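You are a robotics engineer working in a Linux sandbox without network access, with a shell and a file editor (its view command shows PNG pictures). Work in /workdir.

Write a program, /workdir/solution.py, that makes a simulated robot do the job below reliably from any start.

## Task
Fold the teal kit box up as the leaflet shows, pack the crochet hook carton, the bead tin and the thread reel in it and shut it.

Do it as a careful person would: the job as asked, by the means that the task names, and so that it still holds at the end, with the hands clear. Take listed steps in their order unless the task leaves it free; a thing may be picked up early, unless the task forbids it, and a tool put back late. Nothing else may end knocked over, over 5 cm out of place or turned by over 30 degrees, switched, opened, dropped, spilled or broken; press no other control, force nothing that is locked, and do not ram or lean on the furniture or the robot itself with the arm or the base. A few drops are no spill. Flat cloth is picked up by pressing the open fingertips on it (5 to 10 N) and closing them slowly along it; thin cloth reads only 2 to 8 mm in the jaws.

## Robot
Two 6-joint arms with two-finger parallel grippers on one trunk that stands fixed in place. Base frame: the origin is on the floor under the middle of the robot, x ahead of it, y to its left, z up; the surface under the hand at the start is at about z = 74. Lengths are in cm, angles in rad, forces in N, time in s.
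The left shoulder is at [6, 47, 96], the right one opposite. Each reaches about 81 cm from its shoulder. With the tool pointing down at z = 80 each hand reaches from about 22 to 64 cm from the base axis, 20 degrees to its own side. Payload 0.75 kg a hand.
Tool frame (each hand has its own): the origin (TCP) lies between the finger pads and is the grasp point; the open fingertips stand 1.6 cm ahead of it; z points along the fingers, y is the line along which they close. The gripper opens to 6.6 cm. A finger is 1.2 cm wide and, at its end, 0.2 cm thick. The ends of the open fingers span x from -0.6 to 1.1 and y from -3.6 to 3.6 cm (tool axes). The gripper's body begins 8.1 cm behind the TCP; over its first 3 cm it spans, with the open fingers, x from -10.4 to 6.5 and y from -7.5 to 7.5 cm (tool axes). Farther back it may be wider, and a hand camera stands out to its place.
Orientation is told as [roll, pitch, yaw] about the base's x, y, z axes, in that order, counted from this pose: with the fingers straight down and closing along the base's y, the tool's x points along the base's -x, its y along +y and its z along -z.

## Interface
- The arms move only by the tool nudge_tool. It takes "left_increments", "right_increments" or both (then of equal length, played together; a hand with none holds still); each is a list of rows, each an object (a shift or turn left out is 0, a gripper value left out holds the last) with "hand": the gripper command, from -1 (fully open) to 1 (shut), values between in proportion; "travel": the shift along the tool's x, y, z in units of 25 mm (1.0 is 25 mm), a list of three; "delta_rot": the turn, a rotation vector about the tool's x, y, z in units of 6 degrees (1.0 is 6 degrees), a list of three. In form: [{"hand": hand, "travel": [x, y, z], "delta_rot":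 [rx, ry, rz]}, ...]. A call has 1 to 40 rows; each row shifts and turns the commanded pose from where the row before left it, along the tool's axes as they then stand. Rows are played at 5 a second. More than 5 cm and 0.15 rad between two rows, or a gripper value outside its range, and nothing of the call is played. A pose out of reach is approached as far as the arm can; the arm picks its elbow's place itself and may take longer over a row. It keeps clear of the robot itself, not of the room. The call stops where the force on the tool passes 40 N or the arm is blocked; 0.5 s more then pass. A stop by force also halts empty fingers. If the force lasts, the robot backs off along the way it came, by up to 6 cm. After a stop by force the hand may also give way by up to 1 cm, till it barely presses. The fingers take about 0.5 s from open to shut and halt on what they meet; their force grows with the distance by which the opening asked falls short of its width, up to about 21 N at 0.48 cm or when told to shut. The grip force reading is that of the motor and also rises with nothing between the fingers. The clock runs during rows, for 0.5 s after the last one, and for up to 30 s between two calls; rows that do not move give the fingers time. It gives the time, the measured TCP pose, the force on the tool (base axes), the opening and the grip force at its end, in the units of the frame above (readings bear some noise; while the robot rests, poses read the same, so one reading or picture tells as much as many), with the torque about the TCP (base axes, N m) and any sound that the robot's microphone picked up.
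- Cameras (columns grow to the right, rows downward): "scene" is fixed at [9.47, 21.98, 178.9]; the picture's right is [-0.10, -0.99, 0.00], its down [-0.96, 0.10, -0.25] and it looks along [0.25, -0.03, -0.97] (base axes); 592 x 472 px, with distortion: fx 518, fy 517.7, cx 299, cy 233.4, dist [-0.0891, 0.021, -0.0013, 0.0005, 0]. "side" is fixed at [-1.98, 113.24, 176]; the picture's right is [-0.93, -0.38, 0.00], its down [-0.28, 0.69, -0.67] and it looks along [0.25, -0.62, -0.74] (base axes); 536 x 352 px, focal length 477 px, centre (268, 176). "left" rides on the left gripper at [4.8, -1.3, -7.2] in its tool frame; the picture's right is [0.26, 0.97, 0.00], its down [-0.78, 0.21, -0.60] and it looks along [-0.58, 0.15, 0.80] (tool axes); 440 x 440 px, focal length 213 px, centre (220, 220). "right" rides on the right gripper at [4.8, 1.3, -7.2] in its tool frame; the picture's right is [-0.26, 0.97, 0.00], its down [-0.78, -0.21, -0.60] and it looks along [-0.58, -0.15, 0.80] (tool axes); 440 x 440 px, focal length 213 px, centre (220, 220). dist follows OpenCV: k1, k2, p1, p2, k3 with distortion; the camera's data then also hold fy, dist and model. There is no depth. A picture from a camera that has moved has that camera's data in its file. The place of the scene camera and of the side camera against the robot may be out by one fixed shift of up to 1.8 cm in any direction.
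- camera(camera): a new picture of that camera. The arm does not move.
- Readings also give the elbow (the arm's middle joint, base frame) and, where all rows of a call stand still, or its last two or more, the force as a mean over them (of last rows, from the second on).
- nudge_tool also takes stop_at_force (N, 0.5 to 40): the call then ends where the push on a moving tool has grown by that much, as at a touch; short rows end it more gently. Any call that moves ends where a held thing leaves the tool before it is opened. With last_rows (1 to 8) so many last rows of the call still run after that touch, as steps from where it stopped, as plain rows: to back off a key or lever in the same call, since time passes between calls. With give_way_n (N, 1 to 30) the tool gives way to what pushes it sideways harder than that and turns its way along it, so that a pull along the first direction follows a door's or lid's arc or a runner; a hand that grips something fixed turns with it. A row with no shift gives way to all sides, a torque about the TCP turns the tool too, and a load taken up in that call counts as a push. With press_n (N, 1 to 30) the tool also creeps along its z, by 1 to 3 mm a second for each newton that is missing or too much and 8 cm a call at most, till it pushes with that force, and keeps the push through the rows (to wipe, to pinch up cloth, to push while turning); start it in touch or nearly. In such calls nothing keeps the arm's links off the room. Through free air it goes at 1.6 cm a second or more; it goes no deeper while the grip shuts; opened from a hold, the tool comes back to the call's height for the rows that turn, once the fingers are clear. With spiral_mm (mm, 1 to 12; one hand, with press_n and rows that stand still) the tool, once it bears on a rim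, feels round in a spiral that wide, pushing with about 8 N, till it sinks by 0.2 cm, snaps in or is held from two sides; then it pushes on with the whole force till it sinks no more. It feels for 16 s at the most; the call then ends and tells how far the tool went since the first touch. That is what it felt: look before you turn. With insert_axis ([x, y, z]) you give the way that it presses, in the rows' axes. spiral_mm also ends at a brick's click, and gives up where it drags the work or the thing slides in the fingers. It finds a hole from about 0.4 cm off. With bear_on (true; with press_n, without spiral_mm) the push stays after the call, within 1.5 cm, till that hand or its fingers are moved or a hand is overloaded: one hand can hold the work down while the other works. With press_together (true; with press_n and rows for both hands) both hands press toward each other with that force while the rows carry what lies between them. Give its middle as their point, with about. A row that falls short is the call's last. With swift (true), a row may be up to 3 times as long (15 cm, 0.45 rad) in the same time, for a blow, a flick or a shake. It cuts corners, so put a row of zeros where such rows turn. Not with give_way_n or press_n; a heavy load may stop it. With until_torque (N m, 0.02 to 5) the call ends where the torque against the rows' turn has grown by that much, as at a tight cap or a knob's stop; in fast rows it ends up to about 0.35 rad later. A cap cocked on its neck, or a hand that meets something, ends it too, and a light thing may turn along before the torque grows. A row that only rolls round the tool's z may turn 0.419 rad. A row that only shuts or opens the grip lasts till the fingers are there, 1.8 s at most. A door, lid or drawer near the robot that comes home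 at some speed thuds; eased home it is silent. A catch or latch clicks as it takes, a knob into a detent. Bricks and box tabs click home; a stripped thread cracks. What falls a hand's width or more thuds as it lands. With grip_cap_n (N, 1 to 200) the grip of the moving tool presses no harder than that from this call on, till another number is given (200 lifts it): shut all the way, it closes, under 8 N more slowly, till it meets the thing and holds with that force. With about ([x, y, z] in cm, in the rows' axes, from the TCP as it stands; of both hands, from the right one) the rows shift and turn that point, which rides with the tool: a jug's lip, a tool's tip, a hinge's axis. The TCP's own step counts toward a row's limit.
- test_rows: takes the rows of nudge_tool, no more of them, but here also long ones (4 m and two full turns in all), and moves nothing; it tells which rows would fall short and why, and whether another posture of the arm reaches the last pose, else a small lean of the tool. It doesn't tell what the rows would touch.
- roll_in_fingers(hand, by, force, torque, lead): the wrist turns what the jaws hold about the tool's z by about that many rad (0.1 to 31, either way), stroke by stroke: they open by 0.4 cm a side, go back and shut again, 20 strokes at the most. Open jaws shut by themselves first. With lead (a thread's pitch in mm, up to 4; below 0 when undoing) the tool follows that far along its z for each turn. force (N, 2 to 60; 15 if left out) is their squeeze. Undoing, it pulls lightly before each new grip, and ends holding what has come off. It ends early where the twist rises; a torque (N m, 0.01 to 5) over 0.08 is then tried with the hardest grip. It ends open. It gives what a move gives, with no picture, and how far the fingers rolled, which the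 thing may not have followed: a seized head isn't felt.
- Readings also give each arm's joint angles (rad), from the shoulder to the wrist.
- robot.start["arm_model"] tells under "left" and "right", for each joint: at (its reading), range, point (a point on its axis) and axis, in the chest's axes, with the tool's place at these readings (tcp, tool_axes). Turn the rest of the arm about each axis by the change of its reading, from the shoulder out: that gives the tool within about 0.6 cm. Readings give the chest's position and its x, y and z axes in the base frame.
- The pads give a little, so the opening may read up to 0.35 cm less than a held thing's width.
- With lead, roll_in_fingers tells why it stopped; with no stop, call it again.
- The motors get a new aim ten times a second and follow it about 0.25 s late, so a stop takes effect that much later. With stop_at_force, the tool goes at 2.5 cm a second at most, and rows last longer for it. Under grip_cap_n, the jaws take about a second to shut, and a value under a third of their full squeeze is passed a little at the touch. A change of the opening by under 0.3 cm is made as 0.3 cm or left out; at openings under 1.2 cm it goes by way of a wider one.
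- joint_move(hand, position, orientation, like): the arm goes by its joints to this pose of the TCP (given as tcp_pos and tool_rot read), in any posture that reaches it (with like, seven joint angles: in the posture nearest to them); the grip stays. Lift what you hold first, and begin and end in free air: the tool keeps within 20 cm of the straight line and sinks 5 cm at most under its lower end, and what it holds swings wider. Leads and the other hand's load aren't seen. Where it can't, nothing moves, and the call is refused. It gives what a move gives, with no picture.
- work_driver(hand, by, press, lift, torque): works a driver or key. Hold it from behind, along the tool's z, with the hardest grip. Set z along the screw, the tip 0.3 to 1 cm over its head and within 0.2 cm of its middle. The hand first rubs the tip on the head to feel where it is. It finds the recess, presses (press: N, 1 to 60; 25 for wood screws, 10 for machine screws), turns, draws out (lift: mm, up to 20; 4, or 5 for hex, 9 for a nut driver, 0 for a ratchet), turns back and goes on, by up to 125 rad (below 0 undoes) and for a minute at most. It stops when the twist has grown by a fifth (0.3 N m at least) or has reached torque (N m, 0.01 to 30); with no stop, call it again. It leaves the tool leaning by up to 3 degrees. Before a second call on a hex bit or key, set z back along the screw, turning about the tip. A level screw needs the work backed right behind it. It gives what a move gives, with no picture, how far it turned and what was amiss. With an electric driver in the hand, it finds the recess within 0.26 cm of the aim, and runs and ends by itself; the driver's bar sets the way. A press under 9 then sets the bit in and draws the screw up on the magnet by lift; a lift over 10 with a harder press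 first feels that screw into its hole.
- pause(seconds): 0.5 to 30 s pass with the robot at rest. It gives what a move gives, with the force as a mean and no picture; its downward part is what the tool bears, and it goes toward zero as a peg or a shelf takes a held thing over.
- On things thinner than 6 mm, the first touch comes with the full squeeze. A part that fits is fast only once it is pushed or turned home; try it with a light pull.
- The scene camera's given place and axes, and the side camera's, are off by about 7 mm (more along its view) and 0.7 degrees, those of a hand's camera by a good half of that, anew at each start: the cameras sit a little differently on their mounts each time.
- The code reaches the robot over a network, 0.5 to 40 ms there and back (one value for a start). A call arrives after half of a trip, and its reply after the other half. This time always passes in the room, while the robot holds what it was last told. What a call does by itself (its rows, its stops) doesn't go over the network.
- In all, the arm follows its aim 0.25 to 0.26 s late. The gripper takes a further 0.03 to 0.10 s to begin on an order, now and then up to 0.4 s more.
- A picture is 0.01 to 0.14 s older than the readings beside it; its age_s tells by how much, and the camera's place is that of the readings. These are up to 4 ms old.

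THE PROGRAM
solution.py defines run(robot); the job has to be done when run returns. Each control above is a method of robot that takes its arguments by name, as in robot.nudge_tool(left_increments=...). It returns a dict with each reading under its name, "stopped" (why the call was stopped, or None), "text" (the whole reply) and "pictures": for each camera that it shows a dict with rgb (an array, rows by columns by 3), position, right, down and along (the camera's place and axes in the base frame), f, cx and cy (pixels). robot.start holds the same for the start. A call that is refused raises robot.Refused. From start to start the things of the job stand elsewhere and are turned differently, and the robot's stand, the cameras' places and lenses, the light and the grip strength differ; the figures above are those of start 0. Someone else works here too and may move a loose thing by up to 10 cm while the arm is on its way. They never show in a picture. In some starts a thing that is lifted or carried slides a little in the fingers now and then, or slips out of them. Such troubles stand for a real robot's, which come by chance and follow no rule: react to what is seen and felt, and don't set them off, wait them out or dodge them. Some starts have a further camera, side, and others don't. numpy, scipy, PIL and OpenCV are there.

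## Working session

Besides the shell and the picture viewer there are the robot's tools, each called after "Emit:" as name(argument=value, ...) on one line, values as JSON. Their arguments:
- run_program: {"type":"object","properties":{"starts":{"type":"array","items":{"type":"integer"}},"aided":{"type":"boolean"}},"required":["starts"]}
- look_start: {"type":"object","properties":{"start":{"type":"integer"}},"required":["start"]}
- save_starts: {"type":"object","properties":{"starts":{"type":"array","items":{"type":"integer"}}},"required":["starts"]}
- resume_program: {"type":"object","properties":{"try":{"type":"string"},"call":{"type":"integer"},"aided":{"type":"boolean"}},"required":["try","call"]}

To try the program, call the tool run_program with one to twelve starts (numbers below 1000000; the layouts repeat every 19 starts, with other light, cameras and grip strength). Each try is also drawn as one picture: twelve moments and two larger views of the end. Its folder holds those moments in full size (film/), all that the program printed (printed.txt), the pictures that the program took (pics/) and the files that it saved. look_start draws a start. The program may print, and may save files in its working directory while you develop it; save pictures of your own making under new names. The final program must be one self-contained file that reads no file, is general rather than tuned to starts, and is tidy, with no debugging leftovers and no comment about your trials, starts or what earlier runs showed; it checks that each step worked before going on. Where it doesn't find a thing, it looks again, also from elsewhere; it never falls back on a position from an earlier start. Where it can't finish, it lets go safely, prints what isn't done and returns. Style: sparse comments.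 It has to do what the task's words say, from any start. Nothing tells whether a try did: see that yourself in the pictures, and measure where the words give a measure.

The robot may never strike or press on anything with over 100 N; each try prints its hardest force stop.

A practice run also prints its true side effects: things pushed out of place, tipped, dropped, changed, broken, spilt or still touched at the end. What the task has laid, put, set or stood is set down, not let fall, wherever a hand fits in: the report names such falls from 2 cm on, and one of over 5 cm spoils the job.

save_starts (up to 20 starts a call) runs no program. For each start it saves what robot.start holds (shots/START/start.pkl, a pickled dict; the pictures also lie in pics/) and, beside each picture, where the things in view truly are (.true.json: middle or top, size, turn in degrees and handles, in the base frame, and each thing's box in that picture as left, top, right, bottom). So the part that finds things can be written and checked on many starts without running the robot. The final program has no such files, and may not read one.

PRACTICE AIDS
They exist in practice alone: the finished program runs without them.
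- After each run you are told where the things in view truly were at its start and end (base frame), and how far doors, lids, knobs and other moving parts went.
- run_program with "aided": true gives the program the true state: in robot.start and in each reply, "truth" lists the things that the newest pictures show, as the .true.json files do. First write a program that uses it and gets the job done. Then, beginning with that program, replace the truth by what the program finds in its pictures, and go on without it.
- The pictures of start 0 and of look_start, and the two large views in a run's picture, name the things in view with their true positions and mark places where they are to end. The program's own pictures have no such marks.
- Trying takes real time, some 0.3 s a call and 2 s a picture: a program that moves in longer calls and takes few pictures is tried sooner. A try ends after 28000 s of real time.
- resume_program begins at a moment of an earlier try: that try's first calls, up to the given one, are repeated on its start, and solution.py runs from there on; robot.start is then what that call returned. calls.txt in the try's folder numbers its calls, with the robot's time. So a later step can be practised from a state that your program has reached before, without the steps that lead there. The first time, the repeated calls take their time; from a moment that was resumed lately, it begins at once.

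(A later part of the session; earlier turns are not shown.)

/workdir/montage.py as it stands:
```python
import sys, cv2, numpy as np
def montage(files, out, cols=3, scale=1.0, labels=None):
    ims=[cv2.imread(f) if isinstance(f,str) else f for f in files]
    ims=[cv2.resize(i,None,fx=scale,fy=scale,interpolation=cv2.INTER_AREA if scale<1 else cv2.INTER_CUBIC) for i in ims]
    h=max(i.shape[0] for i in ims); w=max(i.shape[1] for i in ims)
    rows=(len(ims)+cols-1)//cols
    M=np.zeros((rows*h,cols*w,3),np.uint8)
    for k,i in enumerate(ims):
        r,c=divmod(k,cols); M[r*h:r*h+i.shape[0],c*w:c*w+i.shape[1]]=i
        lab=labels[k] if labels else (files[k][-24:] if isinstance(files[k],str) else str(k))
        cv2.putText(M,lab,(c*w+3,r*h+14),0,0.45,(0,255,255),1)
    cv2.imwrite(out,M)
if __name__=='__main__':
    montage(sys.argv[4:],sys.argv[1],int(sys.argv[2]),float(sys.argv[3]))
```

Emit:
save_starts(starts=[320,321,322,323,324,325,326,327,328,329,330,331,332,333,334,335,336,337,338,339])

```text
shots/320: start.pkl, pics/000_scene.true.json, pics/000_right.true.json, pics/000_left.true.json, pics/000_side.true.json
shots/321: start.pkl, pics/000_scene.true.json, pics/000_right.true.json, pics/000_left.true.json, pics/000_side.true.json
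shots/322: start.pkl, pics/000_scene.true.json, pics/000_right.true.json, pics/000_left.true.json, pics/000_side.true.json
shots/323: start.pkl, pics/000_scene.true.json, pics/000_right.true.json, pics/000_left.true.json, pics/000_side.true.json
shots/324: start.pkl, pics/000_scene.true.json, pics/000_right.true.json, pics/000_left.true.json, pics/000_side.true.json
shots/325: start.pkl, pics/000_scene.true.json, pics/000_right.true.json, pics/000_left.true.json, pics/000_side.true.json
shots/326: start.pkl, pics/000_scene.true.json, pics/000_right.true.json, pics/000_left.true.json, pics/000_side.true.json
shots/327: start.pkl, pics/000_scene.true.json, pics/000_right.true.json, pics/000_left.true.json, pics/000_side.true.json
shots/328: start.pkl, pics/000_scene.true.json, pics/000_right.true.json, pics/000_left.true.json, pics/000_side.true.json
shots/329: start.pkl, pics/000_scene.true.json, pics/000_right.true.json, pics/000_left.true.json, pics/000_side.true.json
shots/330: start.pkl, pics/000_scene.true.json, pics/000_right.true.json, pics/000_left.true.json, pics/000_side.true.json
shots/331: start.pkl, pics/000_scene.true.json, pics/000_right.true.json, pics/000_left.true.json, pics/000_side.true.json
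shots/332: start.pkl, pics/000_scene.true.json, pics/000_right.true.json, pics/000_left.true.json, pics/000_side.true.json
shots/333: start.pkl, pics/000_scene.true.json, pics/000_right.true.json, pics/000_left.true.json, pics/000_side.true.json
shots/334: start.pkl, pics/000_scene.true.json, pics/000_right.true.json, pics/000_left.true.json, pics/000_side.true.json
shots/335: start.pkl, pics/000_scene.true.json, pics/000_right.true.json, pics/000_left.true.json, pics/000_side.true.json
shots/336: start.pkl, pics/000_scene.true.json, pics/000_right.true.json, pics/000_left.true.json, pics/000_side.true.json
shots/337: start.pkl, pics/000_scene.true.json, pics/000_right.true.json, pics/000_left.true.json, pics/000_side.true.json
shots/338: start.pkl, pics/000_scene.true.json, pics/000_right.true.json, pics/000_left.true.json, pics/000_side.true.json
shots/339: start.pkl, pics/000_scene.true.json, pics/000_right.true.json, pics/000_left.true.json, pics/000_side.true.json
```

```bash
cd /workdir && cp solution.py old/solution_081.py && rm -rf old/src_081 && cp -r src old/src_081 && python3 - <<'EOF'
import cv2, numpy as np
ims = []
for k in range(260, 340):
    im = cv2.resize(cv2.imread(f'shots/{k}/pics/000_scene.png'), (160, 128), interpolation=cv2.INTER_AREA)
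    cv2.rectangle(im, (0, 0), (34, 15), (0, 0, 0), -1); cv2.putText(im, str(k), (2, 12), 0, .45, (0, 255, 255), 1); ims.append(im)
cv2.imwrite('/tmp/m.png', np.vstack([np.hstack(ims[i:i + 10]) for i in range(0, len(ims), 10)]))
EOF
```

```text
(no output)
```

View /tmp/m.png

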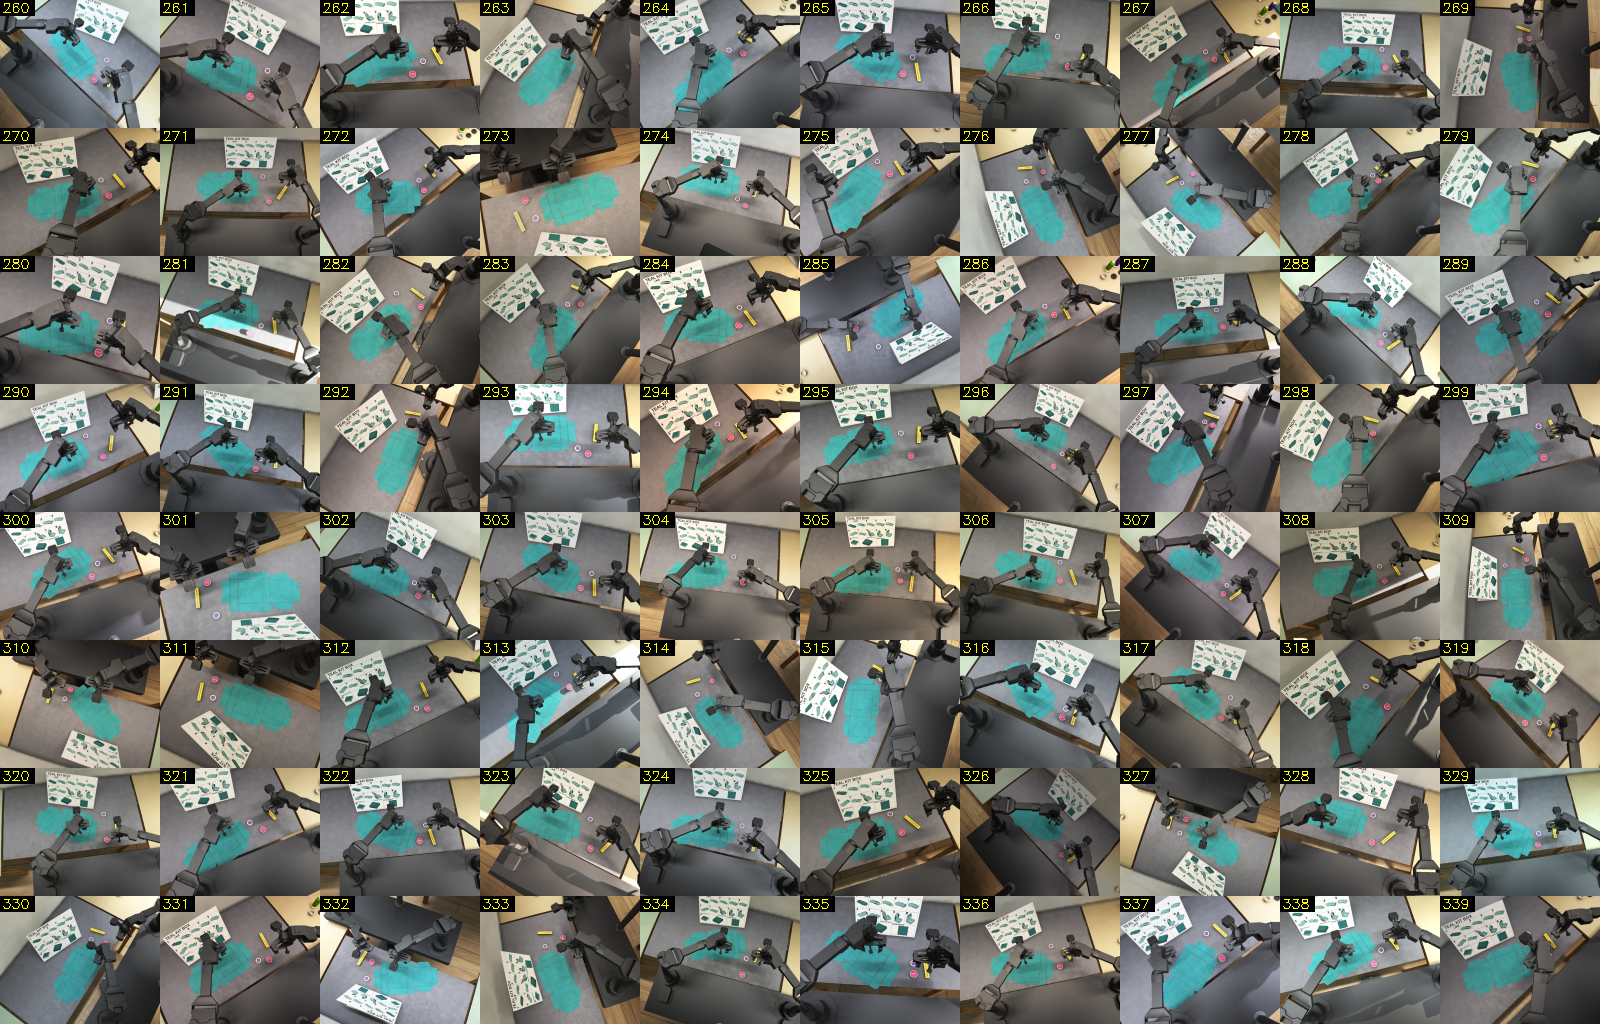

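Emit:
run_program(starts=[281,313,267,308,288,326,294,273,337,332])

```text
start 281: the program ran to its end; ended at 1098 s after 655 calls; force stops 5, the hardest at 40 N; side effects: none; picture: runs/086_start281/film.png
truly, at the start (base frame, cm): teal kit box middle [43.2, 16.1, 74.1], turned 18.0 degrees; crochet hook carton middle [42.6, -19.0, 74.8], turned 20.0 degrees; teal kit box inside top [43.2, 16.2, 74.2], turned 18.0 degrees; bead tin middle [29.5, 0.0, 74.9], turned -104.0 degrees; thread reel middle [38.6, -8.1, 74.9], turned -57.0 degrees; teal kit box left side middle [32.5, 12.5, 74.1], turned to -0.0 degrees (shut 90.0, open 0.0); teal kit box back wall middle [39.7, 26.7, 74.1], turned to -0.0 degrees (shut 90.0, open 0.0); teal kit box front wall middle [46.7, 5.5, 74.1], turned to -0.0 degrees (shut 90.0, open 0.0); teal kit box left back ear middle [29.0, 23.1, 74.1], turned to 0.0 degrees (shut 90.0, open 0.0); teal kit box left front ear middle [36.0, 2.0, 74.1], turned to -0.0 degrees (shut 90.0, open 0.0); teal kit box wall top middle [47.6, 2.7, 74.1], turned to -0.0 degrees (shut 90.0, open 0.0); teal kit box right side middle [53.9, 19.7, 74.1], turned to -0.0 degrees (shut 90.0, open 0.0); teal kit box inner wall middle [48.5, -0.1, 74.1], turned to -0.0 degrees (shut 90.0, open 0.0); teal kit box right back ear middle [50.4, 30.2, 74.1], turned to 0.0 degrees (shut 90.0, open 0.0); teal kit box right front ear middle [57.4, 9.1, 74.1], turned to -0.0 degrees (shut 90.0, open 0.0); teal kit box lid middle [36.3, 36.9, 74.1], turned to 0.0 degrees (shut 90.0, open 0.0)
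truly, at the end (base frame, cm): teal kit box middle [39.5, -0.7, 74.1], turned 1.0 degrees; crochet hook carton middle [39.2, 2.6, 75.0], turned 2.0 degrees; teal kit box inside top [39.5, -0.6, 74.2], turned 1.0 degrees; bead tin middle [35.7, -2.9, 75.1], turned -147.0 degrees; thread reel middle [43.3, -2.8, 75.1], turned -32.0 degrees; small bead cup middle [49.0, -68.5, 75.3], turned -90.0 degrees; teal kit box wall top middle [39.7, -9.0, 79.5], turned to 94.9 degrees (shut 90.0, open 0.0); teal kit box left front ear middle [34.0, -9.1, 76.8], turned to 89.6 degrees (shut 90.0, open 0.0); teal kit box front wall middle [39.7, -9.2, 76.8], turned to 89.5 degrees (shut 90.0, open 0.0); teal kit box left back ear middle [33.5, 7.4, 76.8], turned to 89.5 degrees (shut 90.0, open 0.0); teal kit box inner wall middle [39.7, -8.7, 76.8], turned to 84.3 degrees (shut 90.0, open 0.0); teal kit box back wall middle [39.3, 7.9, 76.8], turned to 87.9 degrees (shut 90.0, open 0.0); cone seat middle [45.0, -78.0, 75.1], turned -90.0 degrees; teal kit box lid flap middle [39.7, -8.3, 76.8], turned to 86.3 degrees (shut 90.0, open 0.0); lime thread cone middle [54.0, -77.0, 79.9], turned -90.0 degrees
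truly, parts that move: teal kit box left side turns from 90 (shut) to 0 (open) degrees: -0 at the start, -0 to 156.9 on the way, 89.8 at the end; teal kit box back wall turns from 90 (shut) to 0 (open) degrees: -0 at the start, -12.5 to 90.5 on the way, 87.9 at the end; teal kit box front wall turns from 90 (shut) to 0 (open) degrees: -0 at the start, -0.2 to 90.6 on the way, 89.5 at the end; teal kit box left back ear turns from 90 (shut) to 0 (open) degrees: 0 at the start, -56 to 92.8 on the way, 89.5 at the end; teal kit box left front ear turns from 90 (shut) to 0 (open) degrees: -0 at the start, -56 to 159.5 on the way, 89.6 at the end; teal kit box wall top turns from 90 (shut) to 0 (open) degrees: -0 at the start, -0.1 to 96.5 on the way, 94.9 at the end; teal kit box right side turns from 90 (shut) to 0 (open) degrees: -0 at the start, -0 to 159 on the way, 89.8 at the end; teal kit box inner wall turns from 90 (shut) to 0 (open) degrees: -0 at the start, -0.5 to 136.6 on the way, 84.3 at the end

start 313: the program ran to its end; ended at 1171 s after 682 calls; force stops 3, the hardest at 40 N; side effects: none; picture: runs/086_start313/film.png
truly, at the start (base frame, cm): teal kit box middle [43.2, 23.7, 74.1], turned 25.0 degrees; crochet hook carton middle [39.1, -11.5, 74.8], turned -7.0 degrees; teal kit box inside top [43.1, 23.9, 74.2], turned 25.0 degrees; bead tin middle [39.0, -1.9, 74.9], turned -103.0 degrees; thread reel middle [53.9, -0.1, 74.9], turned -122.0 degrees; teal kit box left back ear middle [28.3, 29.1, 74.1], turned to 0.0 degrees (shut 90.0, open 0.0); teal kit box back wall middle [38.5, 33.9, 74.1], turned to -0.0 degrees (shut 90.0, open 0.0); teal kit box left side middle [32.9, 19.0, 74.1], turned to -0.0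 degrees (shut 90.0, open 0.0); teal kit box left lid wing middle [24.4, 39.7, 74.1], turned to 0.0 degrees (shut 90.0, open 0.0); teal kit box lid middle [33.9, 43.7, 74.1], turned to 0.0 degrees (shut 90.0, open 0.0); teal kit box right back ear middle [48.7, 38.5, 74.1], turned to 0.0 degrees (shut 90.0, open 0.0); teal kit box right side middle [53.4, 28.5, 74.1], turned to -0.0 degrees (shut 90.0, open 0.0); teal kit box left front ear middle [37.6, 8.9, 74.1], turned to -0.0 degrees (shut 90.0, open 0.0); teal kit box front wall middle [47.8, 13.6, 74.1], turned to -0.0 degrees (shut 90.0, open 0.0); teal kit box right lid wing middle [43.2, 48.4, 74.1], turned to 0.0 degrees (shut 90.0, open 0.0); teal kit box wall top middle [49.1, 10.9, 74.1], turned to -0.0 degrees (shut 90.0, open 0.0)
truly, at the end (base frame, cm): teal kit box middle [40.3, -0.8, 74.1], turned 1.0 degrees; crochet hook carton middle [40.1, 2.6, 75.0], turned 2.0 degrees; teal kit box inside top [40.3, -0.7, 74.2], turned 1.0 degrees; bead tin middle [36.5, -3.0, 75.1], turned -105.0 degrees; thread reel middle [44.0, -2.7, 75.1], turned -166.0 degrees; small bead cup middle [49.0, -63.5, 75.3], turned -90.0 degrees; cone seat middle [45.0, -73.0, 75.1], turned -90.0 degrees; lime thread cone middle [54.0, -72.0, 79.9], turned -90.0 degrees; teal kit box wall top middle [40.4, -9.1, 79.5], turned to 95.1 degrees (shut 90.0, open 0.0); teal kit box left front ear middle [34.8, -9.2, 76.8], turned to 89.6 degrees (shut 90.0, open 0.0); teal kit box front wall middle [40.5, -9.3, 76.8], turned to 89.5 degrees (shut 90.0, open 0.0); teal kit box inner wall middle [40.4, -8.8, 76.8], turned to 84.1 degrees (shut 90.0, open 0.0); teal kit box left back ear middle [34.4, 7.3, 76.8], turned to 89.5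 degrees (shut 90.0, open 0.0); teal kit box lid flap middle [40.4, -8.5, 77.0], turned to 86.9 degrees (shut 90.0, open 0.0); teal kit box back wall middle [40.1, 7.7, 76.8], turned to 87.8 degrees (shut 90.0, open 0.0); teal kit box right front ear middle [46.1, -8.9, 76.8], turned to 89.6 degrees (shut 90.0, open 0.0)
truly, parts that move: teal kit box left back ear turns from 90 (shut) to 0 (open) degrees: 0 at the start, -33.2 to 90.2 on the way, 89.5 at the end; teal kit box back wall turns from 90 (shut) to 0 (open) degrees: -0 at the start, -14.3 to 90.5 on the way, 87.8 at the end; teal kit box left side turns from 90 (shut) to 0 (open) degrees: -0 at the start, -0 to 151.5 on the way, 89.8 at the end; teal kit box left lid wing turns from 90 (shut) to 0 (open) degrees: 0 at the start, 0 to 158.3 on the way, 93.7 at the end; teal kit box lid turns from 90 (shut) to 0 (open) degrees: 0 at the start, -0.2 to 94.3 on the way, 93 at the end; teal kit box right back ear turns from 90 (shut) to 0 (open) degrees: 0 at the start, -66.3 to 91.4 on the way, 89.5 at the end; teal kit box right side turns from 90 (shut) to 0 (open) degrees: -0 at the start, -0 to 159.9 on the way, 89.8 at the end; teal kit box left front ear turns from 90 (shut) to 0 (open) degrees: -0 at the start, -33.3 to 160.1 on the way, 89.6 at the end

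start 267: the program ran to its end; ended at 1103 s after 632 calls; force stops 4, the hardest at 46 N; side effects: none; picture: runs/086_start267/film.png
truly, at the start (base frame, cm): teal kit box middle [35.8, 16.9, 74.1], turned 11.0 degrees; crochet hook carton middle [33.2, -21.2, 74.8], turned -4.0 degrees; teal kit box inside top [35.8, 17.0, 74.2], turned 11.0 degrees; bead tin middle [35.0, -11.1, 74.9], turned -81.0 degrees; thread reel middle [45.2, -8.0, 74.9], turned -93.0 degrees; teal kit box left side middle [24.7, 14.8, 74.1], turned to -0.0 degrees (shut 90.0, open 0.0); teal kit box front wall middle [37.9, 5.9, 74.1], turned to -0.0 degrees (shut 90.0, open 0.0); teal kit box left front ear middle [26.8, 3.8, 74.1], turned to -0.0 degrees (shut 90.0, open 0.0); teal kit box back wall middle [33.7, 27.9, 74.1], turned to -0.0 degrees (shut 90.0, open 0.0); teal kit box wall top middle [38.4, 3.0, 74.1], turned to -0.0 degrees (shut 90.0, open 0.0); teal kit box left back ear middle [22.7, 25.7, 74.1], turned to 0.0 degrees (shut 90.0, open 0.0); teal kit box right side middle [46.9, 19.0, 74.1], turned to -0.0 degrees (shut 90.0, open 0.0); teal kit box inner wall middle [39.0, 0.2, 74.1], turned to -0.0 degrees (shut 90.0, open 0.0); teal kit box right front ear middle [49.0, 8.0, 74.1], turned to -0.0 degrees (shut 90.0, open 0.0); teal kit box right back ear middle [44.8, 29.9, 74.1], turned to 0.0 degrees (shut 90.0, open 0.0); teal kit box lid middle [31.7, 38.5, 74.1], turned to 0.0 degrees (shut 90.0, open 0.0)
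truly, at the end (base frame, cm): teal kit box middle [39.5, -1.8, 74.1], turned 0.0 degrees; crochet hook carton middle [39.2, 1.3, 75.0], turned 1.0 degrees; teal kit box inside top [39.5, -1.7, 74.2], turned 0.0 degrees; bead tin middle [35.6, -4.2, 75.1], turned -108.0 degrees; thread reel middle [43.1, -4.4, 75.1], turned -69.0 degrees; small bead cup middle [44.0, -68.5, 75.3], turned -90.0 degrees; teal kit box wall top middle [39.5, -10.1, 79.5], turned to 94.9 degrees (shut 90.0, open 0.0); teal kit box left front ear middle [33.9, -10.1, 76.8], turned to 89.6 degrees (shut 90.0, open 0.0); cone seat middle [40.0, -78.0, 75.1], turned -90.0 degrees; teal kit box front wall middle [39.5, -10.3, 76.8], turned to 89.5 degrees (shut 90.0, open 0.0); lime thread cone middle [49.0, -77.0, 79.9], turned -90.0 degrees; teal kit box inner wall middle [39.5, -9.8, 76.8], turned to 84.3 degrees (shut 90.0, open 0.0); teal kit box lid flap middle [39.5, -9.4, 76.7], turned to 86.0 degrees (shut 90.0, open 0.0); teal kit box right front ear middle [45.2, -10.0, 76.8], turned to 89.6 degrees (shut 90.0, open 0.0); teal kit box left back ear middle [33.8, 6.4, 76.8], turned to 89.5 degrees (shut 90.0, open 0.0); teal kit box back wall middle [39.5, 6.7, 76.8], turned to 87.9 degrees (shut 90.0, open 0.0)
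truly, parts that move: teal kit box left side turns from 90 (shut) to 0 (open) degrees: -0 at the start, -0 to 150.8 on the way, 89.8 at the end; teal kit box front wall turns from 90 (shut) to 0 (open) degrees: -0 at the start, -0.2 to 90.6 on the way, 89.5 at the end; teal kit box left front ear turns from 90 (shut) to 0 (open) degrees: -0 at the start, -29.8 to 160.9 on the way, 89.6 at the end; teal kit box back wall turns from 90 (shut) to 0 (open) degrees: -0 at the start, -10 to 90.5 on the way, 87.9 at the end; teal kit box wall top turns from 90 (shut) to 0 (open) degrees: -0 at the start, -1 to 96.5 on the way, 94.9 at the end; teal kit box left back ear turns from 90 (shut) to 0 (open) degrees: 0 at the start, -29.8 to 91.5 on the way, 89.5 at the end; teal kit box right side turns from 90 (shut) to 0 (open) degrees: -0 at the start, -0 to 156.2 on the way, 89.8 at the end; teal kit box inner wall turns from 90 (shut) to 0 (open) degrees: -0 at the start, -0.2 to 140.3 on the way, 84.3 at the end

start 308: the program ran to its end; ended at 1042 s after 607 calls; force stops 2, the hardest at 40 N; side effects: none; picture: runs/086_start308/film.png
truly, at the start (base frame, cm): teal kit box middle [43.5, 23.8, 74.1], turned -20.0 degrees; crochet hook carton middle [39.6, -14.7, 74.8], turned 4.0 degrees; teal kit box inside top [43.6, 23.9, 74.2], turned -20.0 degrees; bead tin middle [33.0, -0.7, 74.9], turned -108.0 degrees; thread reel middle [46.8, -2.3, 74.9], turned -85.0 degrees; teal kit box front wall middle [39.7, 13.3, 74.1], turned to -0.0 degrees (shut 90.0, open 0.0); teal kit box left front ear middle [29.1, 17.2, 74.1], turned to -0.0 degrees (shut 90.0, open 0.0); teal kit box wall top middle [38.7, 10.6, 74.1], turned to -0.0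 degrees (shut 90.0, open 0.0); teal kit box left side middle [32.9, 27.7, 74.1], turned to -0.0 degrees (shut 90.0, open 0.0); teal kit box inner wall middle [37.8, 7.8, 74.1], turned to -0.0 degrees (shut 90.0, open 0.0); teal kit box right front ear middle [50.3, 9.5, 74.1], turned to -0.0 degrees (shut 90.0, open 0.0); teal kit box right side middle [54.2, 20.0, 74.1], turned to -0.0 degrees (shut 90.0, open 0.0); teal kit box back wall middle [47.3, 34.3, 74.1], turned to -0.0 degrees (shut 90.0, open 0.0); teal kit box left back ear middle [36.7, 38.1, 74.1], turned to 0.0 degrees (shut 90.0, open 0.0); teal kit box right back ear middle [57.9, 30.4, 74.1], turned to 0.0 degrees (shut 90.0, open 0.0); teal kit box lid middle [51.0, 44.5, 74.1], turned to 0.0 degrees (shut 90.0, open 0.0)
truly, at the end (base frame, cm): teal kit box middle [39.5, -0.7, 74.1], turned 0.0 degrees; crochet hook carton middle [39.7, 2.5, 75.0], turned 0.0 degrees; teal kit box inside top [39.5, -0.6, 74.2], turned 0.0 degrees; bead tin middle [35.9, -3.1, 75.1], turned -152.0 degrees; thread reel middle [43.5, -2.6, 75.1], turned -65.0 degrees; small bead cup middle [49.0, -63.5, 75.3], turned -90.0 degrees; cone seat middle [45.0, -73.0, 75.1], turned -90.0 degrees; teal kit box wall top middle [39.5, -9.0, 79.5], turned to 95.3 degrees (shut 90.0, open 0.0); teal kit box left front ear middle [33.9, -9.0, 76.8], turned to 89.6 degrees (shut 90.0, open 0.0); lime thread cone middle [54.0, -72.0, 79.9], turned -90.0 degrees; teal kit box front wall middle [39.5, -9.2, 76.8], turned to 89.5 degrees (shut 90.0, open 0.0); teal kit box inner wall middle [39.5, -8.7, 76.8], turned to 83.9 degrees (shut 90.0, open 0.0); teal kit box lid flap middle [39.5, -8.4, 76.8], turned to 86.2 degrees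 (shut 90.0, open 0.0); teal kit box left back ear middle [33.8, 7.5, 76.8], turned to 89.5 degrees (shut 90.0, open 0.0); teal kit box back wall middle [39.5, 7.8, 76.8], turned to 87.9 degrees (shut 90.0, open 0.0); teal kit box right front ear middle [45.2, -9.0, 76.8], turned to 89.6 degrees (shut 90.0, open 0.0)
truly, parts that move: teal kit box front wall turns from 90 (shut) to 0 (open) degrees: -0 at the start, -0.2 to 90.6 on the way, 89.5 at the end; teal kit box left front ear turns from 90 (shut) to 0 (open) degrees: -0 at the start, -29.6 to 161.2 on the way, 89.6 at the end; teal kit box wall top turns from 90 (shut) to 0 (open) degrees: -0 at the start, -0.4 to 96.7 on the way, 95.3 at the end; teal kit box left side turns from 90 (shut) to 0 (open) degrees: -0 at the start, -0 to 150.8 on the way, 89.8 at the end; teal kit box inner wall turns from 90 (shut) to 0 (open) degrees: -0 at the start, -0.1 to 131.7 on the way, 83.9 at the end; teal kit box right front ear turns from 90 (shut) to 0 (open) degrees: -0 at the start, -33.2 to 158.1 on the way, 89.6 at the end; teal kit box right side turns from 90 (shut) to 0 (open) degrees: -0 at the start, -0 to 151.6 on the way, 89.8 at the end; teal kit box back wall turns from 90 (shut) to 0 (open) degrees: -0 at the start, -9.7 to 90.5 on the way, 87.9 at the end

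start 288: the program ran to its end; ended at 1014 s after 606 calls; force stops 3, the hardest at 40 N; side effects: none; picture: runs/086_start288/film.png
truly, at the start (base frame, cm): teal kit box middle [38.4, 22.2, 74.1], turned 19.0 degrees; crochet hook carton middle [36.2, -20.3, 74.8], turned -15.0 degrees; teal kit box inside top [38.4, 22.3, 74.2], turned 19.0 degrees; bead tin middle [29.8, -10.9, 74.9], turned -96.0 degrees; thread reel middle [38.3, -8.7, 74.9], turned -57.0 degrees; teal kit box left front ear middle [31.5, 7.9, 74.1], turned to -0.0 degrees (shut 90.0, open 0.0); teal kit box inner wall middle [44.1, 6.1, 74.1], turned to -0.0 degrees (shut 90.0, open 0.0); teal kit box left side middle [27.7, 18.4, 74.1], turned to -0.0 degrees (shut 90.0, open 0.0); teal kit box front wall middle [42.1, 11.6, 74.1], turned to -0.0 degrees (shut 90.0, open 0.0); teal kit box wall top middle [43.1, 8.9, 74.1], turned to -0.0 degrees (shut 90.0, open 0.0); teal kit box left back ear middle [24.1, 28.9, 74.1], turned to 0.0 degrees (shut 90.0, open 0.0); teal kit box right front ear middle [52.7, 15.4, 74.1], turned to -0.0 degrees (shut 90.0, open 0.0); teal kit box back wall middle [34.7, 32.7, 74.1], turned to -0.0 degrees (shut 90.0, open 0.0); teal kit box right side middle [49.1, 25.9, 74.1], turned to -0.0 degrees (shut 90.0, open 0.0); teal kit box right back ear middle [45.3, 36.4, 74.1], turned to 0.0 degrees (shut 90.0, open 0.0); teal kit box left lid wing middle [21.2, 39.8, 74.1], turned to 0.0 degrees (shut 90.0, open 0.0)
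truly, at the end (base frame, cm): teal kit box middle [38.6, -0.3, 74.1], turned -1.0 degrees; crochet hook carton middle [38.4, 2.9, 75.0], turned 0.0 degrees; teal kit box inside top [38.6, -0.2, 74.2], turned -1.0 degrees; bead tin middle [34.9, -2.5, 75.1], turned -121.0 degrees; thread reel middle [42.1, -3.0, 75.1], turned -103.0 degrees; teal kit box wall top middle [38.5, -8.5, 79.5], turned to 94.9 degrees (shut 90.0, open 0.0); cone seat middle [40.0, -78.0, 75.1], turned -90.0 degrees; lime thread cone middle [49.0, -77.0, 79.9], turned -90.0 degrees; teal kit box left front ear middle [32.8, -8.5, 76.8], turned to 89.6 degrees (shut 90.0, open 0.0); teal kit box left back ear middle [32.9, 8.0, 76.8], turned to 89.5 degrees (shut 90.0, open 0.0); teal kit box front wall middle [38.4, -8.8, 76.8], turned to 89.5 degrees (shut 90.0, open 0.0); teal kit box back wall middle [38.7, 8.3, 76.8], turned to 87.9 degrees (shut 90.0, open 0.0); teal kit box inner wall middle [38.5, -8.3, 76.8], turned to 84.4 degrees (shut 90.0, open 0.0); teal kit box lid flap middle [38.5, -7.9, 76.6], turned to 85.6 degrees (shut 90.0, open 0.0); teal kit box right front ear middle [44.1, -8.6, 76.8], turned to 89.6 degrees (shut 90.0, open 0.0)
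truly, parts that move: teal kit box left front ear turns from 90 (shut) to 0 (open) degrees: -0 at the start, -37.6 to 160.9 on the way, 89.6 at the end; teal kit box inner wall turns from 90 (shut) to 0 (open) degrees: -0 at the start, -0.2 to 136.4 on the way, 84.4 at the end; teal kit box left side turns from 90 (shut) to 0 (open) degrees: -0 at the start, -0 to 152.5 on the way, 89.8 at the end; teal kit box front wall turns from 90 (shut) to 0 (open) degrees: -0 at the start, -0.2 to 90.6 on the way, 89.5 at the end; teal kit box wall top turns from 90 (shut) to 0 (open) degrees: -0 at the start, -0.1 to 96.6 on the way, 94.9 at the end; teal kit box left back ear turns from 90 (shut) to 0 (open) degrees: 0 at the start, -37.5 to 90.6 on the way, 89.5 at the end; teal kit box right front ear turns from 90 (shut) to 0 (open) degrees: -0 at the start, -71.4 to 157.2 on the way, 89.6 at the end; teal kit box back wall turns from 90 (shut) to 0 (open) degrees: -0 at the start, -18.3 to 90.5 on the way, 87.9 at the end

start 326: the program ran to its end; ended at 1007 s after 590 calls; force stops 4, the hardest at 40 N; side effects: none; picture: runs/086_start326/film.png
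truly, at the start (base frame, cm): teal kit box middle [38.4, 22.2, 74.1], turned 19.0 degrees; crochet hook carton middle [36.2, -20.3, 74.8], turned -15.0 degrees; teal kit box inside top [38.4, 22.3, 74.2], turned 19.0 degrees; bead tin middle [29.8, -10.9, 74.9], turned -96.0 degrees; thread reel middle [38.3, -8.7, 74.9], turned -57.0 degrees; teal kit box front wall middle [42.1, 11.6, 74.1], turned to -0.0 degrees (shut 90.0, open 0.0); teal kit box wall top middle [43.1, 8.9, 74.1], turned to -0.0 degrees (shut 90.0, open 0.0); teal kit box inner wall middle [44.1, 6.1, 74.1], turned to -0.0 degrees (shut 90.0, open 0.0); teal kit box left front ear middle [31.5, 7.9, 74.1], turned to -0.0 degrees (shut 90.0, open 0.0); teal kit box left side middle [27.7, 18.4, 74.1], turned to -0.0 degrees (shut 90.0, open 0.0); teal kit box right front ear middle [52.7, 15.4, 74.1], turned to -0.0 degrees (shut 90.0, open 0.0); teal kit box right side middle [49.1, 25.9, 74.1], turned to -0.0 degrees (shut 90.0, open 0.0); teal kit box back wall middle [34.7, 32.7, 74.1], turned to -0.0 degrees (shut 90.0, open 0.0); teal kit box left back ear middle [24.1, 28.9, 74.1], turned to 0.0 degrees (shut 90.0, open 0.0); teal kit box right back ear middle [45.3, 36.4, 74.1], turned to 0.0 degrees (shut 90.0, open 0.0); teal kit box lid middle [31.1, 42.9, 74.1], turned to 0.0 degrees (shut 90.0, open 0.0)
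truly, at the end (base frame, cm): teal kit box middle [40.5, -1.2, 74.1], turned 2.0 degrees; crochet hook carton middle [40.2, 1.9, 75.0], turned 3.0 degrees; teal kit box inside top [40.5, -1.1, 74.2], turned 2.0 degrees; bead tin middle [37.0, -3.7, 75.1], turned -140.0 degrees; thread reel middle [44.2, -3.8, 75.1], turned -100.0 degrees; small bead cup middle [44.0, -68.5, 75.3], turned -90.0 degrees; teal kit box left front ear middle [35.1, -9.6, 76.8], turned to 89.6 degrees (shut 90.0, open 0.0); teal kit box wall top middle [40.8, -9.4, 79.5], turned to 94.9 degrees (shut 90.0, open 0.0); cone seat middle [40.0, -78.0, 75.1], turned -90.0 degrees; teal kit box front wall middle [40.8, -9.7, 76.8], turned to 89.5 degrees (shut 90.0, open 0.0); teal kit box inner wall middle [40.8, -9.1, 76.8], turned to 84.3 degrees (shut 90.0, open 0.0); teal kit box lid flap middle [40.7, -8.8, 76.8], turned to 86.5 degrees (shut 90.0, open 0.0); teal kit box left back ear middle [34.4, 6.8, 76.8], turned to 89.5 degrees (shut 90.0, open 0.0); teal kit box back wall middle [40.1, 7.4, 76.8], turned to 87.9 degrees (shut 90.0, open 0.0); teal kit box right front ear middle [46.4, -9.2, 76.8], turned to 89.6 degrees (shut 90.0, open 0.0)
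truly, parts that move: teal kit box front wall turns from 90 (shut) to 0 (open) degrees: -0 at the start, -0.2 to 90.6 on the way, 89.5 at the end; teal kit box wall top turns from 90 (shut) to 0 (open) degrees: -0 at the start, -0.1 to 96.4 on the way, 94.9 at the end; teal kit box inner wall turns from 90 (shut) to 0 (open) degrees: -0 at the start, -0.4 to 137 on the way, 84.3 at the end; teal kit box left front ear turns from 90 (shut) to 0 (open) degrees: -0 at the start, -34.6 to 160.8 on the way, 89.6 at the end; teal kit box left side turns from 90 (shut) to 0 (open) degrees: -0 at the start, -0 to 151.7 on the way, 89.8 at the end; teal kit box right front ear turns from 90 (shut) to 0 (open) degrees: -0 at the start, -53.9 to 158.1 on the way, 89.6 at the end; teal kit box right side turns from 90 (shut) to 0 (open) degrees: -0 at the start, -0 to 155.7 on the way, 89.8 at the end; teal kit box back wall turns from 90 (shut) to 0 (open) degrees: -0 at the start, -15.3 to 90.5 on the way, 87.9 at the end

start 294: the program ran to its end; ended at 1131 s after 675 calls; force stops 1, the hardest at 40 N; side effects: none; picture: runs/086_start294/film.png
truly, at the start (base frame, cm): teal kit box middle [43.1, 23.8, 74.1], turned 25.0 degrees; crochet hook carton middle [39.1, -11.4, 74.8], turned -7.0 degrees; teal kit box inside top [43.1, 23.9, 74.2], turned 25.0 degrees; bead tin middle [39.0, -1.9, 74.9], turned -103.0 degrees; thread reel middle [53.9, -0.1, 74.9], turned -122.0 degrees; teal kit box left side middle [32.9, 19.0, 74.1], turned to -0.0 degrees (shut 90.0, open 0.0); teal kit box left back ear middle [28.3, 29.1, 74.1], turned to 0.0 degrees (shut 90.0, open 0.0); teal kit box back wall middle [38.5, 33.9, 74.1], turned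 to -0.0 degrees (shut 90.0, open 0.0); teal kit box left front ear middle [37.6, 8.9, 74.1], turned to -0.0 degrees (shut 90.0, open 0.0); teal kit box front wall middle [47.8, 13.6, 74.1], turned to -0.0 degrees (shut 90.0, open 0.0); teal kit box wall top middle [49.1, 11.0, 74.1], turned to -0.0 degrees (shut 90.0, open 0.0); teal kit box right side middle [53.4, 28.5, 74.1], turned to -0.0 degrees (shut 90.0, open 0.0); teal kit box inner wall middle [50.3, 8.3, 74.1], turned to -0.0 degrees (shut 90.0, open 0.0); teal kit box right back ear middle [48.7, 38.6, 74.1], turned to 0.0 degrees (shut 90.0, open 0.0); teal kit box left lid wing middle [24.3, 39.7, 74.1], turned to 0.0 degrees (shut 90.0, open 0.0); teal kit box lid middle [33.9, 43.7, 74.1], turned to 0.0 degrees (shut 90.0, open 0.0)
truly, at the end (base frame, cm): teal kit box middle [40.1, -1.1, 74.1], turned 0.0 degrees; crochet hook carton middle [40.0, 2.0, 75.0], turned 0.0 degrees; teal kit box inside top [40.1, -1.0, 74.2], turned 0.0 degrees; bead tin middle [36.4, -3.8, 75.1], turned -150.0 degrees; thread reel middle [43.8, -3.7, 75.1], turned -124.0 degrees; small bead cup middle [49.0, -63.5, 75.3], turned -90.0 degrees; cone seat middle [45.0, -73.0, 75.1], turned -90.0 degrees; teal kit box wall top middle [40.0, -9.4, 79.5], turned to 95.2 degrees (shut 90.0, open 0.0); teal kit box left front ear middle [34.3, -9.4, 76.8], turned to 89.6 degrees (shut 90.0, open 0.0); lime thread cone middle [54.0, -72.0, 79.9], turned -90.0 degrees; teal kit box front wall middle [40.0, -9.6, 76.8], turned to 89.5 degrees (shut 90.0, open 0.0); teal kit box inner wall middle [40.0, -9.1, 76.8], turned to 84.0 degrees (shut 90.0, open 0.0); teal kit box lid flap middle [40.0, -8.8, 77.3], turned to 88.0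 degrees (shut 90.0, open 0.0); teal kit box left back ear middle [34.4, 7.1, 76.8], turned to 89.8 degrees (shut 90.0, open 0.0); teal kit box back wall middle [40.1, 7.4, 76.8], turned to 87.8 degrees (shut 90.0, open 0.0); teal kit box right front ear middle [45.7, -9.4, 76.8], turned to 89.6 degrees (shut 90.0, open 0.0)
truly, parts that move: teal kit box left side turns from 90 (shut) to 0 (open) degrees: -0 at the start, -0 to 149.8 on the way, 89.8 at the end; teal kit box left back ear turns from 90 (shut) to 0 (open) degrees: 0 at the start, -27.7 to 93.4 on the way, 89.8 at the end; teal kit box back wall turns from 90 (shut) to 0 (open) degrees: -0 at the start, -10 to 90.5 on the way, 87.8 at the end; teal kit box left front ear turns from 90 (shut) to 0 (open) degrees: -0 at the start, -27.7 to 162.3 on the way, 89.6 at the end; teal kit box front wall turns from 90 (shut) to 0 (open) degrees: -0 at the start, -0.2 to 90.6 on the way, 89.5 at the end; teal kit box wall top turns from 90 (shut) to 0 (open) degrees: -0 at the start, -0.1 to 96.3 on the way, 95.2 at the end; teal kit box right side turns from 90 (shut) to 0 (open) degrees: -0 at the start, -0 to 150.6 on the way, 89.8 at the end; teal kit box inner wall turns from 90 (shut) to 0 (open) degrees: -0 at the start, -0.3 to 130.3 on the way, 84 at the end

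start 273: the program ran to its end; ended at 998 s after 590 calls; force stops 3, the hardest at 40 N; side effects: none; picture: runs/086_start273/film.png
truly, at the start (base frame, cm): teal kit box middle [45.0, 18.6, 74.1], turned 3.0 degrees; crochet hook carton middle [50.2, -17.2, 74.8], turned 13.0 degrees; teal kit box inside top [45.0, 18.7, 74.2], turned 3.0 degrees; bead tin middle [37.2, -10.7, 74.9], turned -88.0 degrees; thread reel middle [50.9, -6.4, 74.9], turned -121.0 degrees; teal kit box left side middle [33.7, 17.9, 74.1], turned to -0.0 degrees (shut 90.0, open 0.0); teal kit box left front ear middle [34.4, 6.7, 74.1], turned to -0.0 degrees (shut 90.0, open 0.0); teal kit box left back ear middle [33.0, 29.0, 74.1], turned to 0.0 degrees (shut 90.0, open 0.0); teal kit box front wall middle [45.6, 7.4, 74.1], turned to -0.0 degrees (shut 90.0, open 0.0); teal kit box wall top middle [45.8, 4.5, 74.1], turned to -0.0 degrees (shut 90.0, open 0.0); teal kit box inner wall middle [46.0, 1.6, 74.1], turned to -0.0 degrees (shut 90.0, open 0.0); teal kit box back wall middle [44.3, 29.7, 74.1], turned to -0.0 degrees (shut 90.0, open 0.0); teal kit box right side middle [56.3, 19.2, 74.1], turned to -0.0 degrees (shut 90.0, open 0.0); teal kit box right front ear middle [56.9, 8.1, 74.1], turned to -0.0 degrees (shut 90.0, open 0.0); teal kit box left lid wing middle [33.2, 40.2, 74.1], turned to 0.0 degrees (shut 90.0, open 0.0); teal kit box right back ear middle [55.5, 30.3, 74.1], turned to 0.0 degrees (shut 90.0, open 0.0)
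truly, at the end (base frame, cm): teal kit box middle [39.6, -0.2, 74.1], turned 1.0 degrees; crochet hook carton middle [39.1, 2.7, 75.0], turned 1.0 degrees; teal kit box inside top [39.6, -0.1, 74.2], turned 1.0 degrees; bead tin middle [35.9, -2.6, 75.1], turned -110.0 degrees; thread reel middle [43.3, -2.8, 75.1], turned -77.0 degrees; small bead cup middle [54.0, -68.5, 75.3], turned -90.0 degrees; teal kit box left back ear middle [33.8, 8.0, 76.8], turned to 89.5 degrees (shut 90.0, open 0.0); teal kit box wall top middle [39.7, -8.5, 79.5], turned to 94.9 degrees (shut 90.0, open 0.0); teal kit box left front ear middle [34.0, -8.5, 76.8], turned to 89.6 degrees (shut 90.0, open 0.0); teal kit box back wall middle [39.5, 8.3, 76.8], turned to 87.9 degrees (shut 90.0, open 0.0); teal kit box front wall middle [39.7, -8.7, 76.8], turned to 89.5 degrees (shut 90.0, open 0.0); teal kit box inner wall middle [39.7, -8.2, 76.8], turned to 84.3 degrees (shut 90.0, open 0.0); teal kit box lid flap middle [39.7, -7.9, 76.7], turned to 85.9 degrees (shut 90.0, open 0.0); teal kit box right back ear middle [45.2, 8.1, 76.8], turned to 89.5 degrees (shut 90.0, open 0.0)
truly, parts that move: teal kit box left side turns from 90 (shut) to 0 (open) degrees: -0 at the start, -0 to 159.9 on the way, 89.9 at the end; teal kit box left front ear turns from 90 (shut) to 0 (open) degrees: -0 at the start, -67.3 to 159 on the way, 89.6 at the end; teal kit box left back ear turns from 90 (shut) to 0 (open) degrees: 0 at the start, -67.2 to 91.8 on the way, 89.5 at the end; teal kit box front wall turns from 90 (shut) to 0 (open) degrees: -0 at the start, -0.2 to 90.6 on the way, 89.5 at the end; teal kit box wall top turns from 90 (shut) to 0 (open) degrees: -0 at the start, -0.1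 to 96.4 on the way, 94.9 at the end; teal kit box inner wall turns from 90 (shut) to 0 (open) degrees: -0 at the start, -0.1 to 141.3 on the way, 84.3 at the end; teal kit box back wall turns from 90 (shut) to 0 (open) degrees: -0 at the start, -10.1 to 90.5 on the way, 87.9 at the end; teal kit box right side turns from 90 (shut) to 0 (open) degrees: -0 at the start, -0 to 155.5 on the way, 89.8 at the end

start 337: the program ran to its end; ended at 979 s after 562 calls; force stops 4, the hardest at 40 N; side effects: none; picture: runs/086_start337/film.png
truly, at the start (base frame, cm): teal kit box middle [34.4, 15.1, 74.1], turned 21.0 degrees; crochet hook carton middle [45.4, -18.5, 74.8], turned 8.0 degrees; teal kit box inside top [34.4, 15.2, 74.2], turned 21.0 degrees; bead tin middle [26.7, -6.0, 74.9], turned -105.0 degrees; thread reel middle [49.6, -8.3, 74.9], turned -97.0 degrees; teal kit box right back ear middle [40.9, 29.5, 74.1], turned to 0.0 degrees (shut 90.0, open 0.0); teal kit box right side middle [45.0, 19.2, 74.1], turned to -0.0 degrees (shut 90.0, open 0.0); teal kit box back wall middle [30.3, 25.4, 74.1], turned to -0.0 degrees (shut 90.0, open 0.0); teal kit box right lid wing middle [35.9, 39.6, 74.1], turned to 0.0 degrees (shut 90.0, open 0.0); teal kit box right front ear middle [49.0, 8.8, 74.1], turned to -0.0 degrees (shut 90.0, open 0.0); teal kit box lid middle [26.4, 35.5, 74.1], turned to -0.0 degrees (shut 90.0, open 0.0); kit box leaflet middle [71.8, 17.2, 87.3], turned -92.0 degrees; teal kit box front wall middle [38.5, 4.7, 74.1], turned to -0.0 degrees (shut 90.0, open 0.0); teal kit box left front ear middle [28.0, 0.5, 74.1], turned to -0.0 degrees (shut 90.0, open 0.0); teal kit box wall top middle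 [39.6, 1.9, 74.1], turned to -0.0 degrees (shut 90.0, open 0.0); teal kit box left back ear middle [19.9, 21.3, 74.1], turned to 0.0 degrees (shut 90.0, open 0.0)
truly, at the end (base frame, cm): teal kit box middle [39.9, -0.5, 74.1], turned 1.0 degrees; crochet hook carton middle [39.5, 2.7, 75.0], turned 1.0 degrees; teal kit box inside top [39.9, -0.4, 74.2], turned 1.0 degrees; bead tin middle [36.0, -2.6, 75.1], turned -127.0 degrees; thread reel middle [43.7, -2.9, 75.1], turned -74.0 degrees; small bead cup middle [44.0, -68.5, 75.3], turned -90.0 degrees; teal kit box wall top middle [40.0, -8.8, 79.5], turned to 95.1 degrees (shut 90.0, open 0.0); teal kit box left front ear middle [34.3, -8.8, 76.8], turned to 89.6 degrees (shut 90.0, open 0.0); cone seat middle [40.0, -78.0, 75.1], turned -90.0 degrees; teal kit box left back ear middle [34.1, 7.7, 76.8], turned to 89.5 degrees (shut 90.0, open 0.0); teal kit box front wall middle [40.0, -9.0, 76.8], turned to 89.5 degrees (shut 90.0, open 0.0); lime thread cone middle [49.0, -77.0, 79.9], turned -90.0 degrees; teal kit box inner wall middle [40.0, -8.5, 76.8], turned to 84.2 degrees (shut 90.0, open 0.0); teal kit box back wall middle [39.8, 8.1, 76.8], turned to 87.9 degrees (shut 90.0, open 0.0); teal kit box lid flap middle [40.0, -8.1, 76.6], turned to 85.7 degrees (shut 90.0, open 0.0); teal kit box right front ear middle [45.7, -8.7, 76.8], turned to 89.6 degrees (shut 90.0, open 0.0)
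truly, parts that move: teal kit box right back ear turns from 90 (shut) to 0 (open) degrees: 0 at the start, -61.4 to 95.2 on the way, 89.5 at the end; teal kit box right side turns from 90 (shut) to 0 (open) degrees: -0 at the start, -0 to 158.7 on the way, 89.8 at the end; teal kit box back wall turns from 90 (shut) to 0 (open) degrees: -0 at the start, -14.6 to 90.6 on the way, 87.9 at the end; teal kit box right lid wing turns from 90 (shut) to 0 (open) degrees: 0 at the start, 0 to 159.9 on the way, 91.7 at the end; teal kit box right front ear turns from 90 (shut) to 0 (open) degrees: -0 at the start, -61.5 to 159.5 on the way, 89.6 at the end; teal kit box lid turns from 90 (shut) to 0 (open) degrees: -0 at the start, -0.3 to 94.4 on the way, 94.2 at the end; teal kit box front wall turns from 90 (shut) to 0 (open) degrees: -0 at the start, -0.2 to 90.6 on the way, 89.5 at the end; teal kit box left front ear turns from 90 (shut) to 0 (open) degrees: -0 at the start, -37.3 to 160.2 on the way, 89.6 at the end

start 332: the program ran to its end; ended at 1072 s after 620 calls; force stops 4, the hardest at 42 N; side effects: none; picture: runs/086_start332/film.png
truly, at the start (base frame, cm): teal kit box middle [43.2, 23.7, 74.1], turned 25.0 degrees; crochet hook carton middle [39.1, -11.5, 74.8], turned -7.0 degrees; teal kit box inside top [43.1, 23.9, 74.2], turned 25.0 degrees; bead tin middle [39.0, -1.9, 74.9], turned -103.0 degrees; thread reel middle [53.9, -0.1, 74.9], turned -122.0 degrees; teal kit box left front ear middle [37.6, 8.9, 74.1], turned to -0.0 degrees (shut 90.0, open 0.0); teal kit box left side middle [32.9, 19.0, 74.1], turned to -0.0 degrees (shut 90.0, open 0.0); teal kit box left back ear middle [28.3, 29.1, 74.1],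 turned to 0.0 degrees (shut 90.0, open 0.0); teal kit box inner wall middle [50.3, 8.3, 74.1], turned to -0.0 degrees (shut 90.0, open 0.0); teal kit box back wall middle [38.5, 33.9, 74.1], turned to -0.0 degrees (shut 90.0, open 0.0); teal kit box wall top middle [49.1, 10.9, 74.1], turned to -0.0 degrees (shut 90.0, open 0.0); teal kit box front wall middle [47.8, 13.6, 74.1], turned to -0.0 degrees (shut 90.0, open 0.0); teal kit box right side middle [53.4, 28.5, 74.1], turned to -0.0 degrees (shut 90.0, open 0.0); teal kit box left lid wing middle [24.4, 39.7, 74.1], turned to 0.0 degrees (shut 90.0, open 0.0); teal kit box right back ear middle [48.7, 38.5, 74.1], turned to 0.0 degrees (shut 90.0, open 0.0); teal kit box lid middle [33.9, 43.7, 74.1], turned to 0.0 degrees (shut 90.0, open 0.0)
truly, at the end (base frame, cm): teal kit box middle [39.2, -0.7, 74.1], turned 0.0 degrees; crochet hook carton middle [39.2, 2.8, 75.0], turned 0.0 degrees; teal kit box inside top [39.2, -0.5, 74.2], turned 0.0 degrees; bead tin middle [35.2, -2.8, 75.1], turned -127.0 degrees; thread reel middle [42.8, -2.9, 75.1], turned -119.0 degrees; cone seat middle [45.0, -73.0, 75.1], turned -90.0 degrees; lime thread cone middle [54.0, -72.0, 79.9], turned -90.0 degrees; teal kit box wall top middle [39.2, -8.9, 79.5], turned to 94.8 degrees (shut 90.0, open 0.0); teal kit box left front ear middle [33.5, -8.9, 76.8], turned to 89.6 degrees (shut 90.0, open 0.0); teal kit box front wall middle [39.2, -9.1, 76.8], turned to 89.5 degrees (shut 90.0, open 0.0); teal kit box inner wall middle [39.2, -8.6, 76.8], turned to 84.4 degrees (shut 90.0, open 0.0); teal kit box left back ear middle [33.5, 7.6, 76.8], turned to 89.5 degrees (shut 90.0, open 0.0); teal kit box lid flap middle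 [39.2, -8.3, 76.6], turned to 85.7 degrees (shut 90.0, open 0.0); teal kit box back wall middle [39.2, 7.9, 76.8], turned to 88.0 degrees (shut 90.0, open 0.0); teal kit box right front ear middle [44.9, -8.9, 76.8], turned to 89.6 degrees (shut 90.0, open 0.0)
truly, parts that move: teal kit box left front ear turns from 90 (shut) to 0 (open) degrees: -0 at the start, -27 to 161.2 on the way, 89.6 at the end; teal kit box left side turns from 90 (shut) to 0 (open) degrees: -0 at the start, -0 to 148.9 on the way, 89.7 at the end; teal kit box left back ear turns from 90 (shut) to 0 (open) degrees: 0 at the start, -27 to 92.9 on the way, 89.5 at the end; teal kit box inner wall turns from 90 (shut) to 0 (open) degrees: -0 at the start, -0.2 to 134.2 on the way, 84.4 at the end; teal kit box back wall turns from 90 (shut) to 0 (open) degrees: -0 at the start, -12.3 to 90.5 on the way, 88 at the end; teal kit box wall top turns from 90 (shut) to 0 (open) degrees: -0 at the start, -0.1 to 96.4 on the way, 94.8 at the end; teal kit box front wall turns from 90 (shut) to 0 (open) degrees: -0 at the start, -0.3 to 90.6 on the way, 89.5 at the end; teal kit box right side turns from 90 (shut) to 0 (open) degrees: -0 at the start, -0 to 157 on the way, 90.1 at the end
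```

```bash
cd /workdir && wc -c runs/086_start*/printed.txt runs/081_start128/printed.txt | head -12; ls runs/086_start294/film | tr '\n' ' '; python3 montage.py /tmp/m.png 4 0.62 runs/086_start*/film/11_*.png runs/081_start128/film/11_*.png 2>&1 | tail -2; cmp solution.py runs/086_start294/solution.py && echo same
```

```text
0 runs/086_start267/printed.txt
0 runs/086_start273/printed.txt
0 runs/086_start281/printed.txt
0 runs/086_start288/printed.txt
0 runs/086_start294/printed.txt
0 runs/086_start308/printed.txt
0 runs/086_start313/printed.txt
0 runs/086_start326/printed.txt
0 runs/086_start332/printed.txt
0 runs/086_start337/printed.txt
0 runs/081_start128/printed.txt
0 total
00_0s.png 01_181s.png 02_417s.png 03_534s.png 04_699s.png 05_796s.png 06_873s.png 07_955s.png 08_1031s.png 09_1060s.png 10_1095s.png 11_1131s.png same
```

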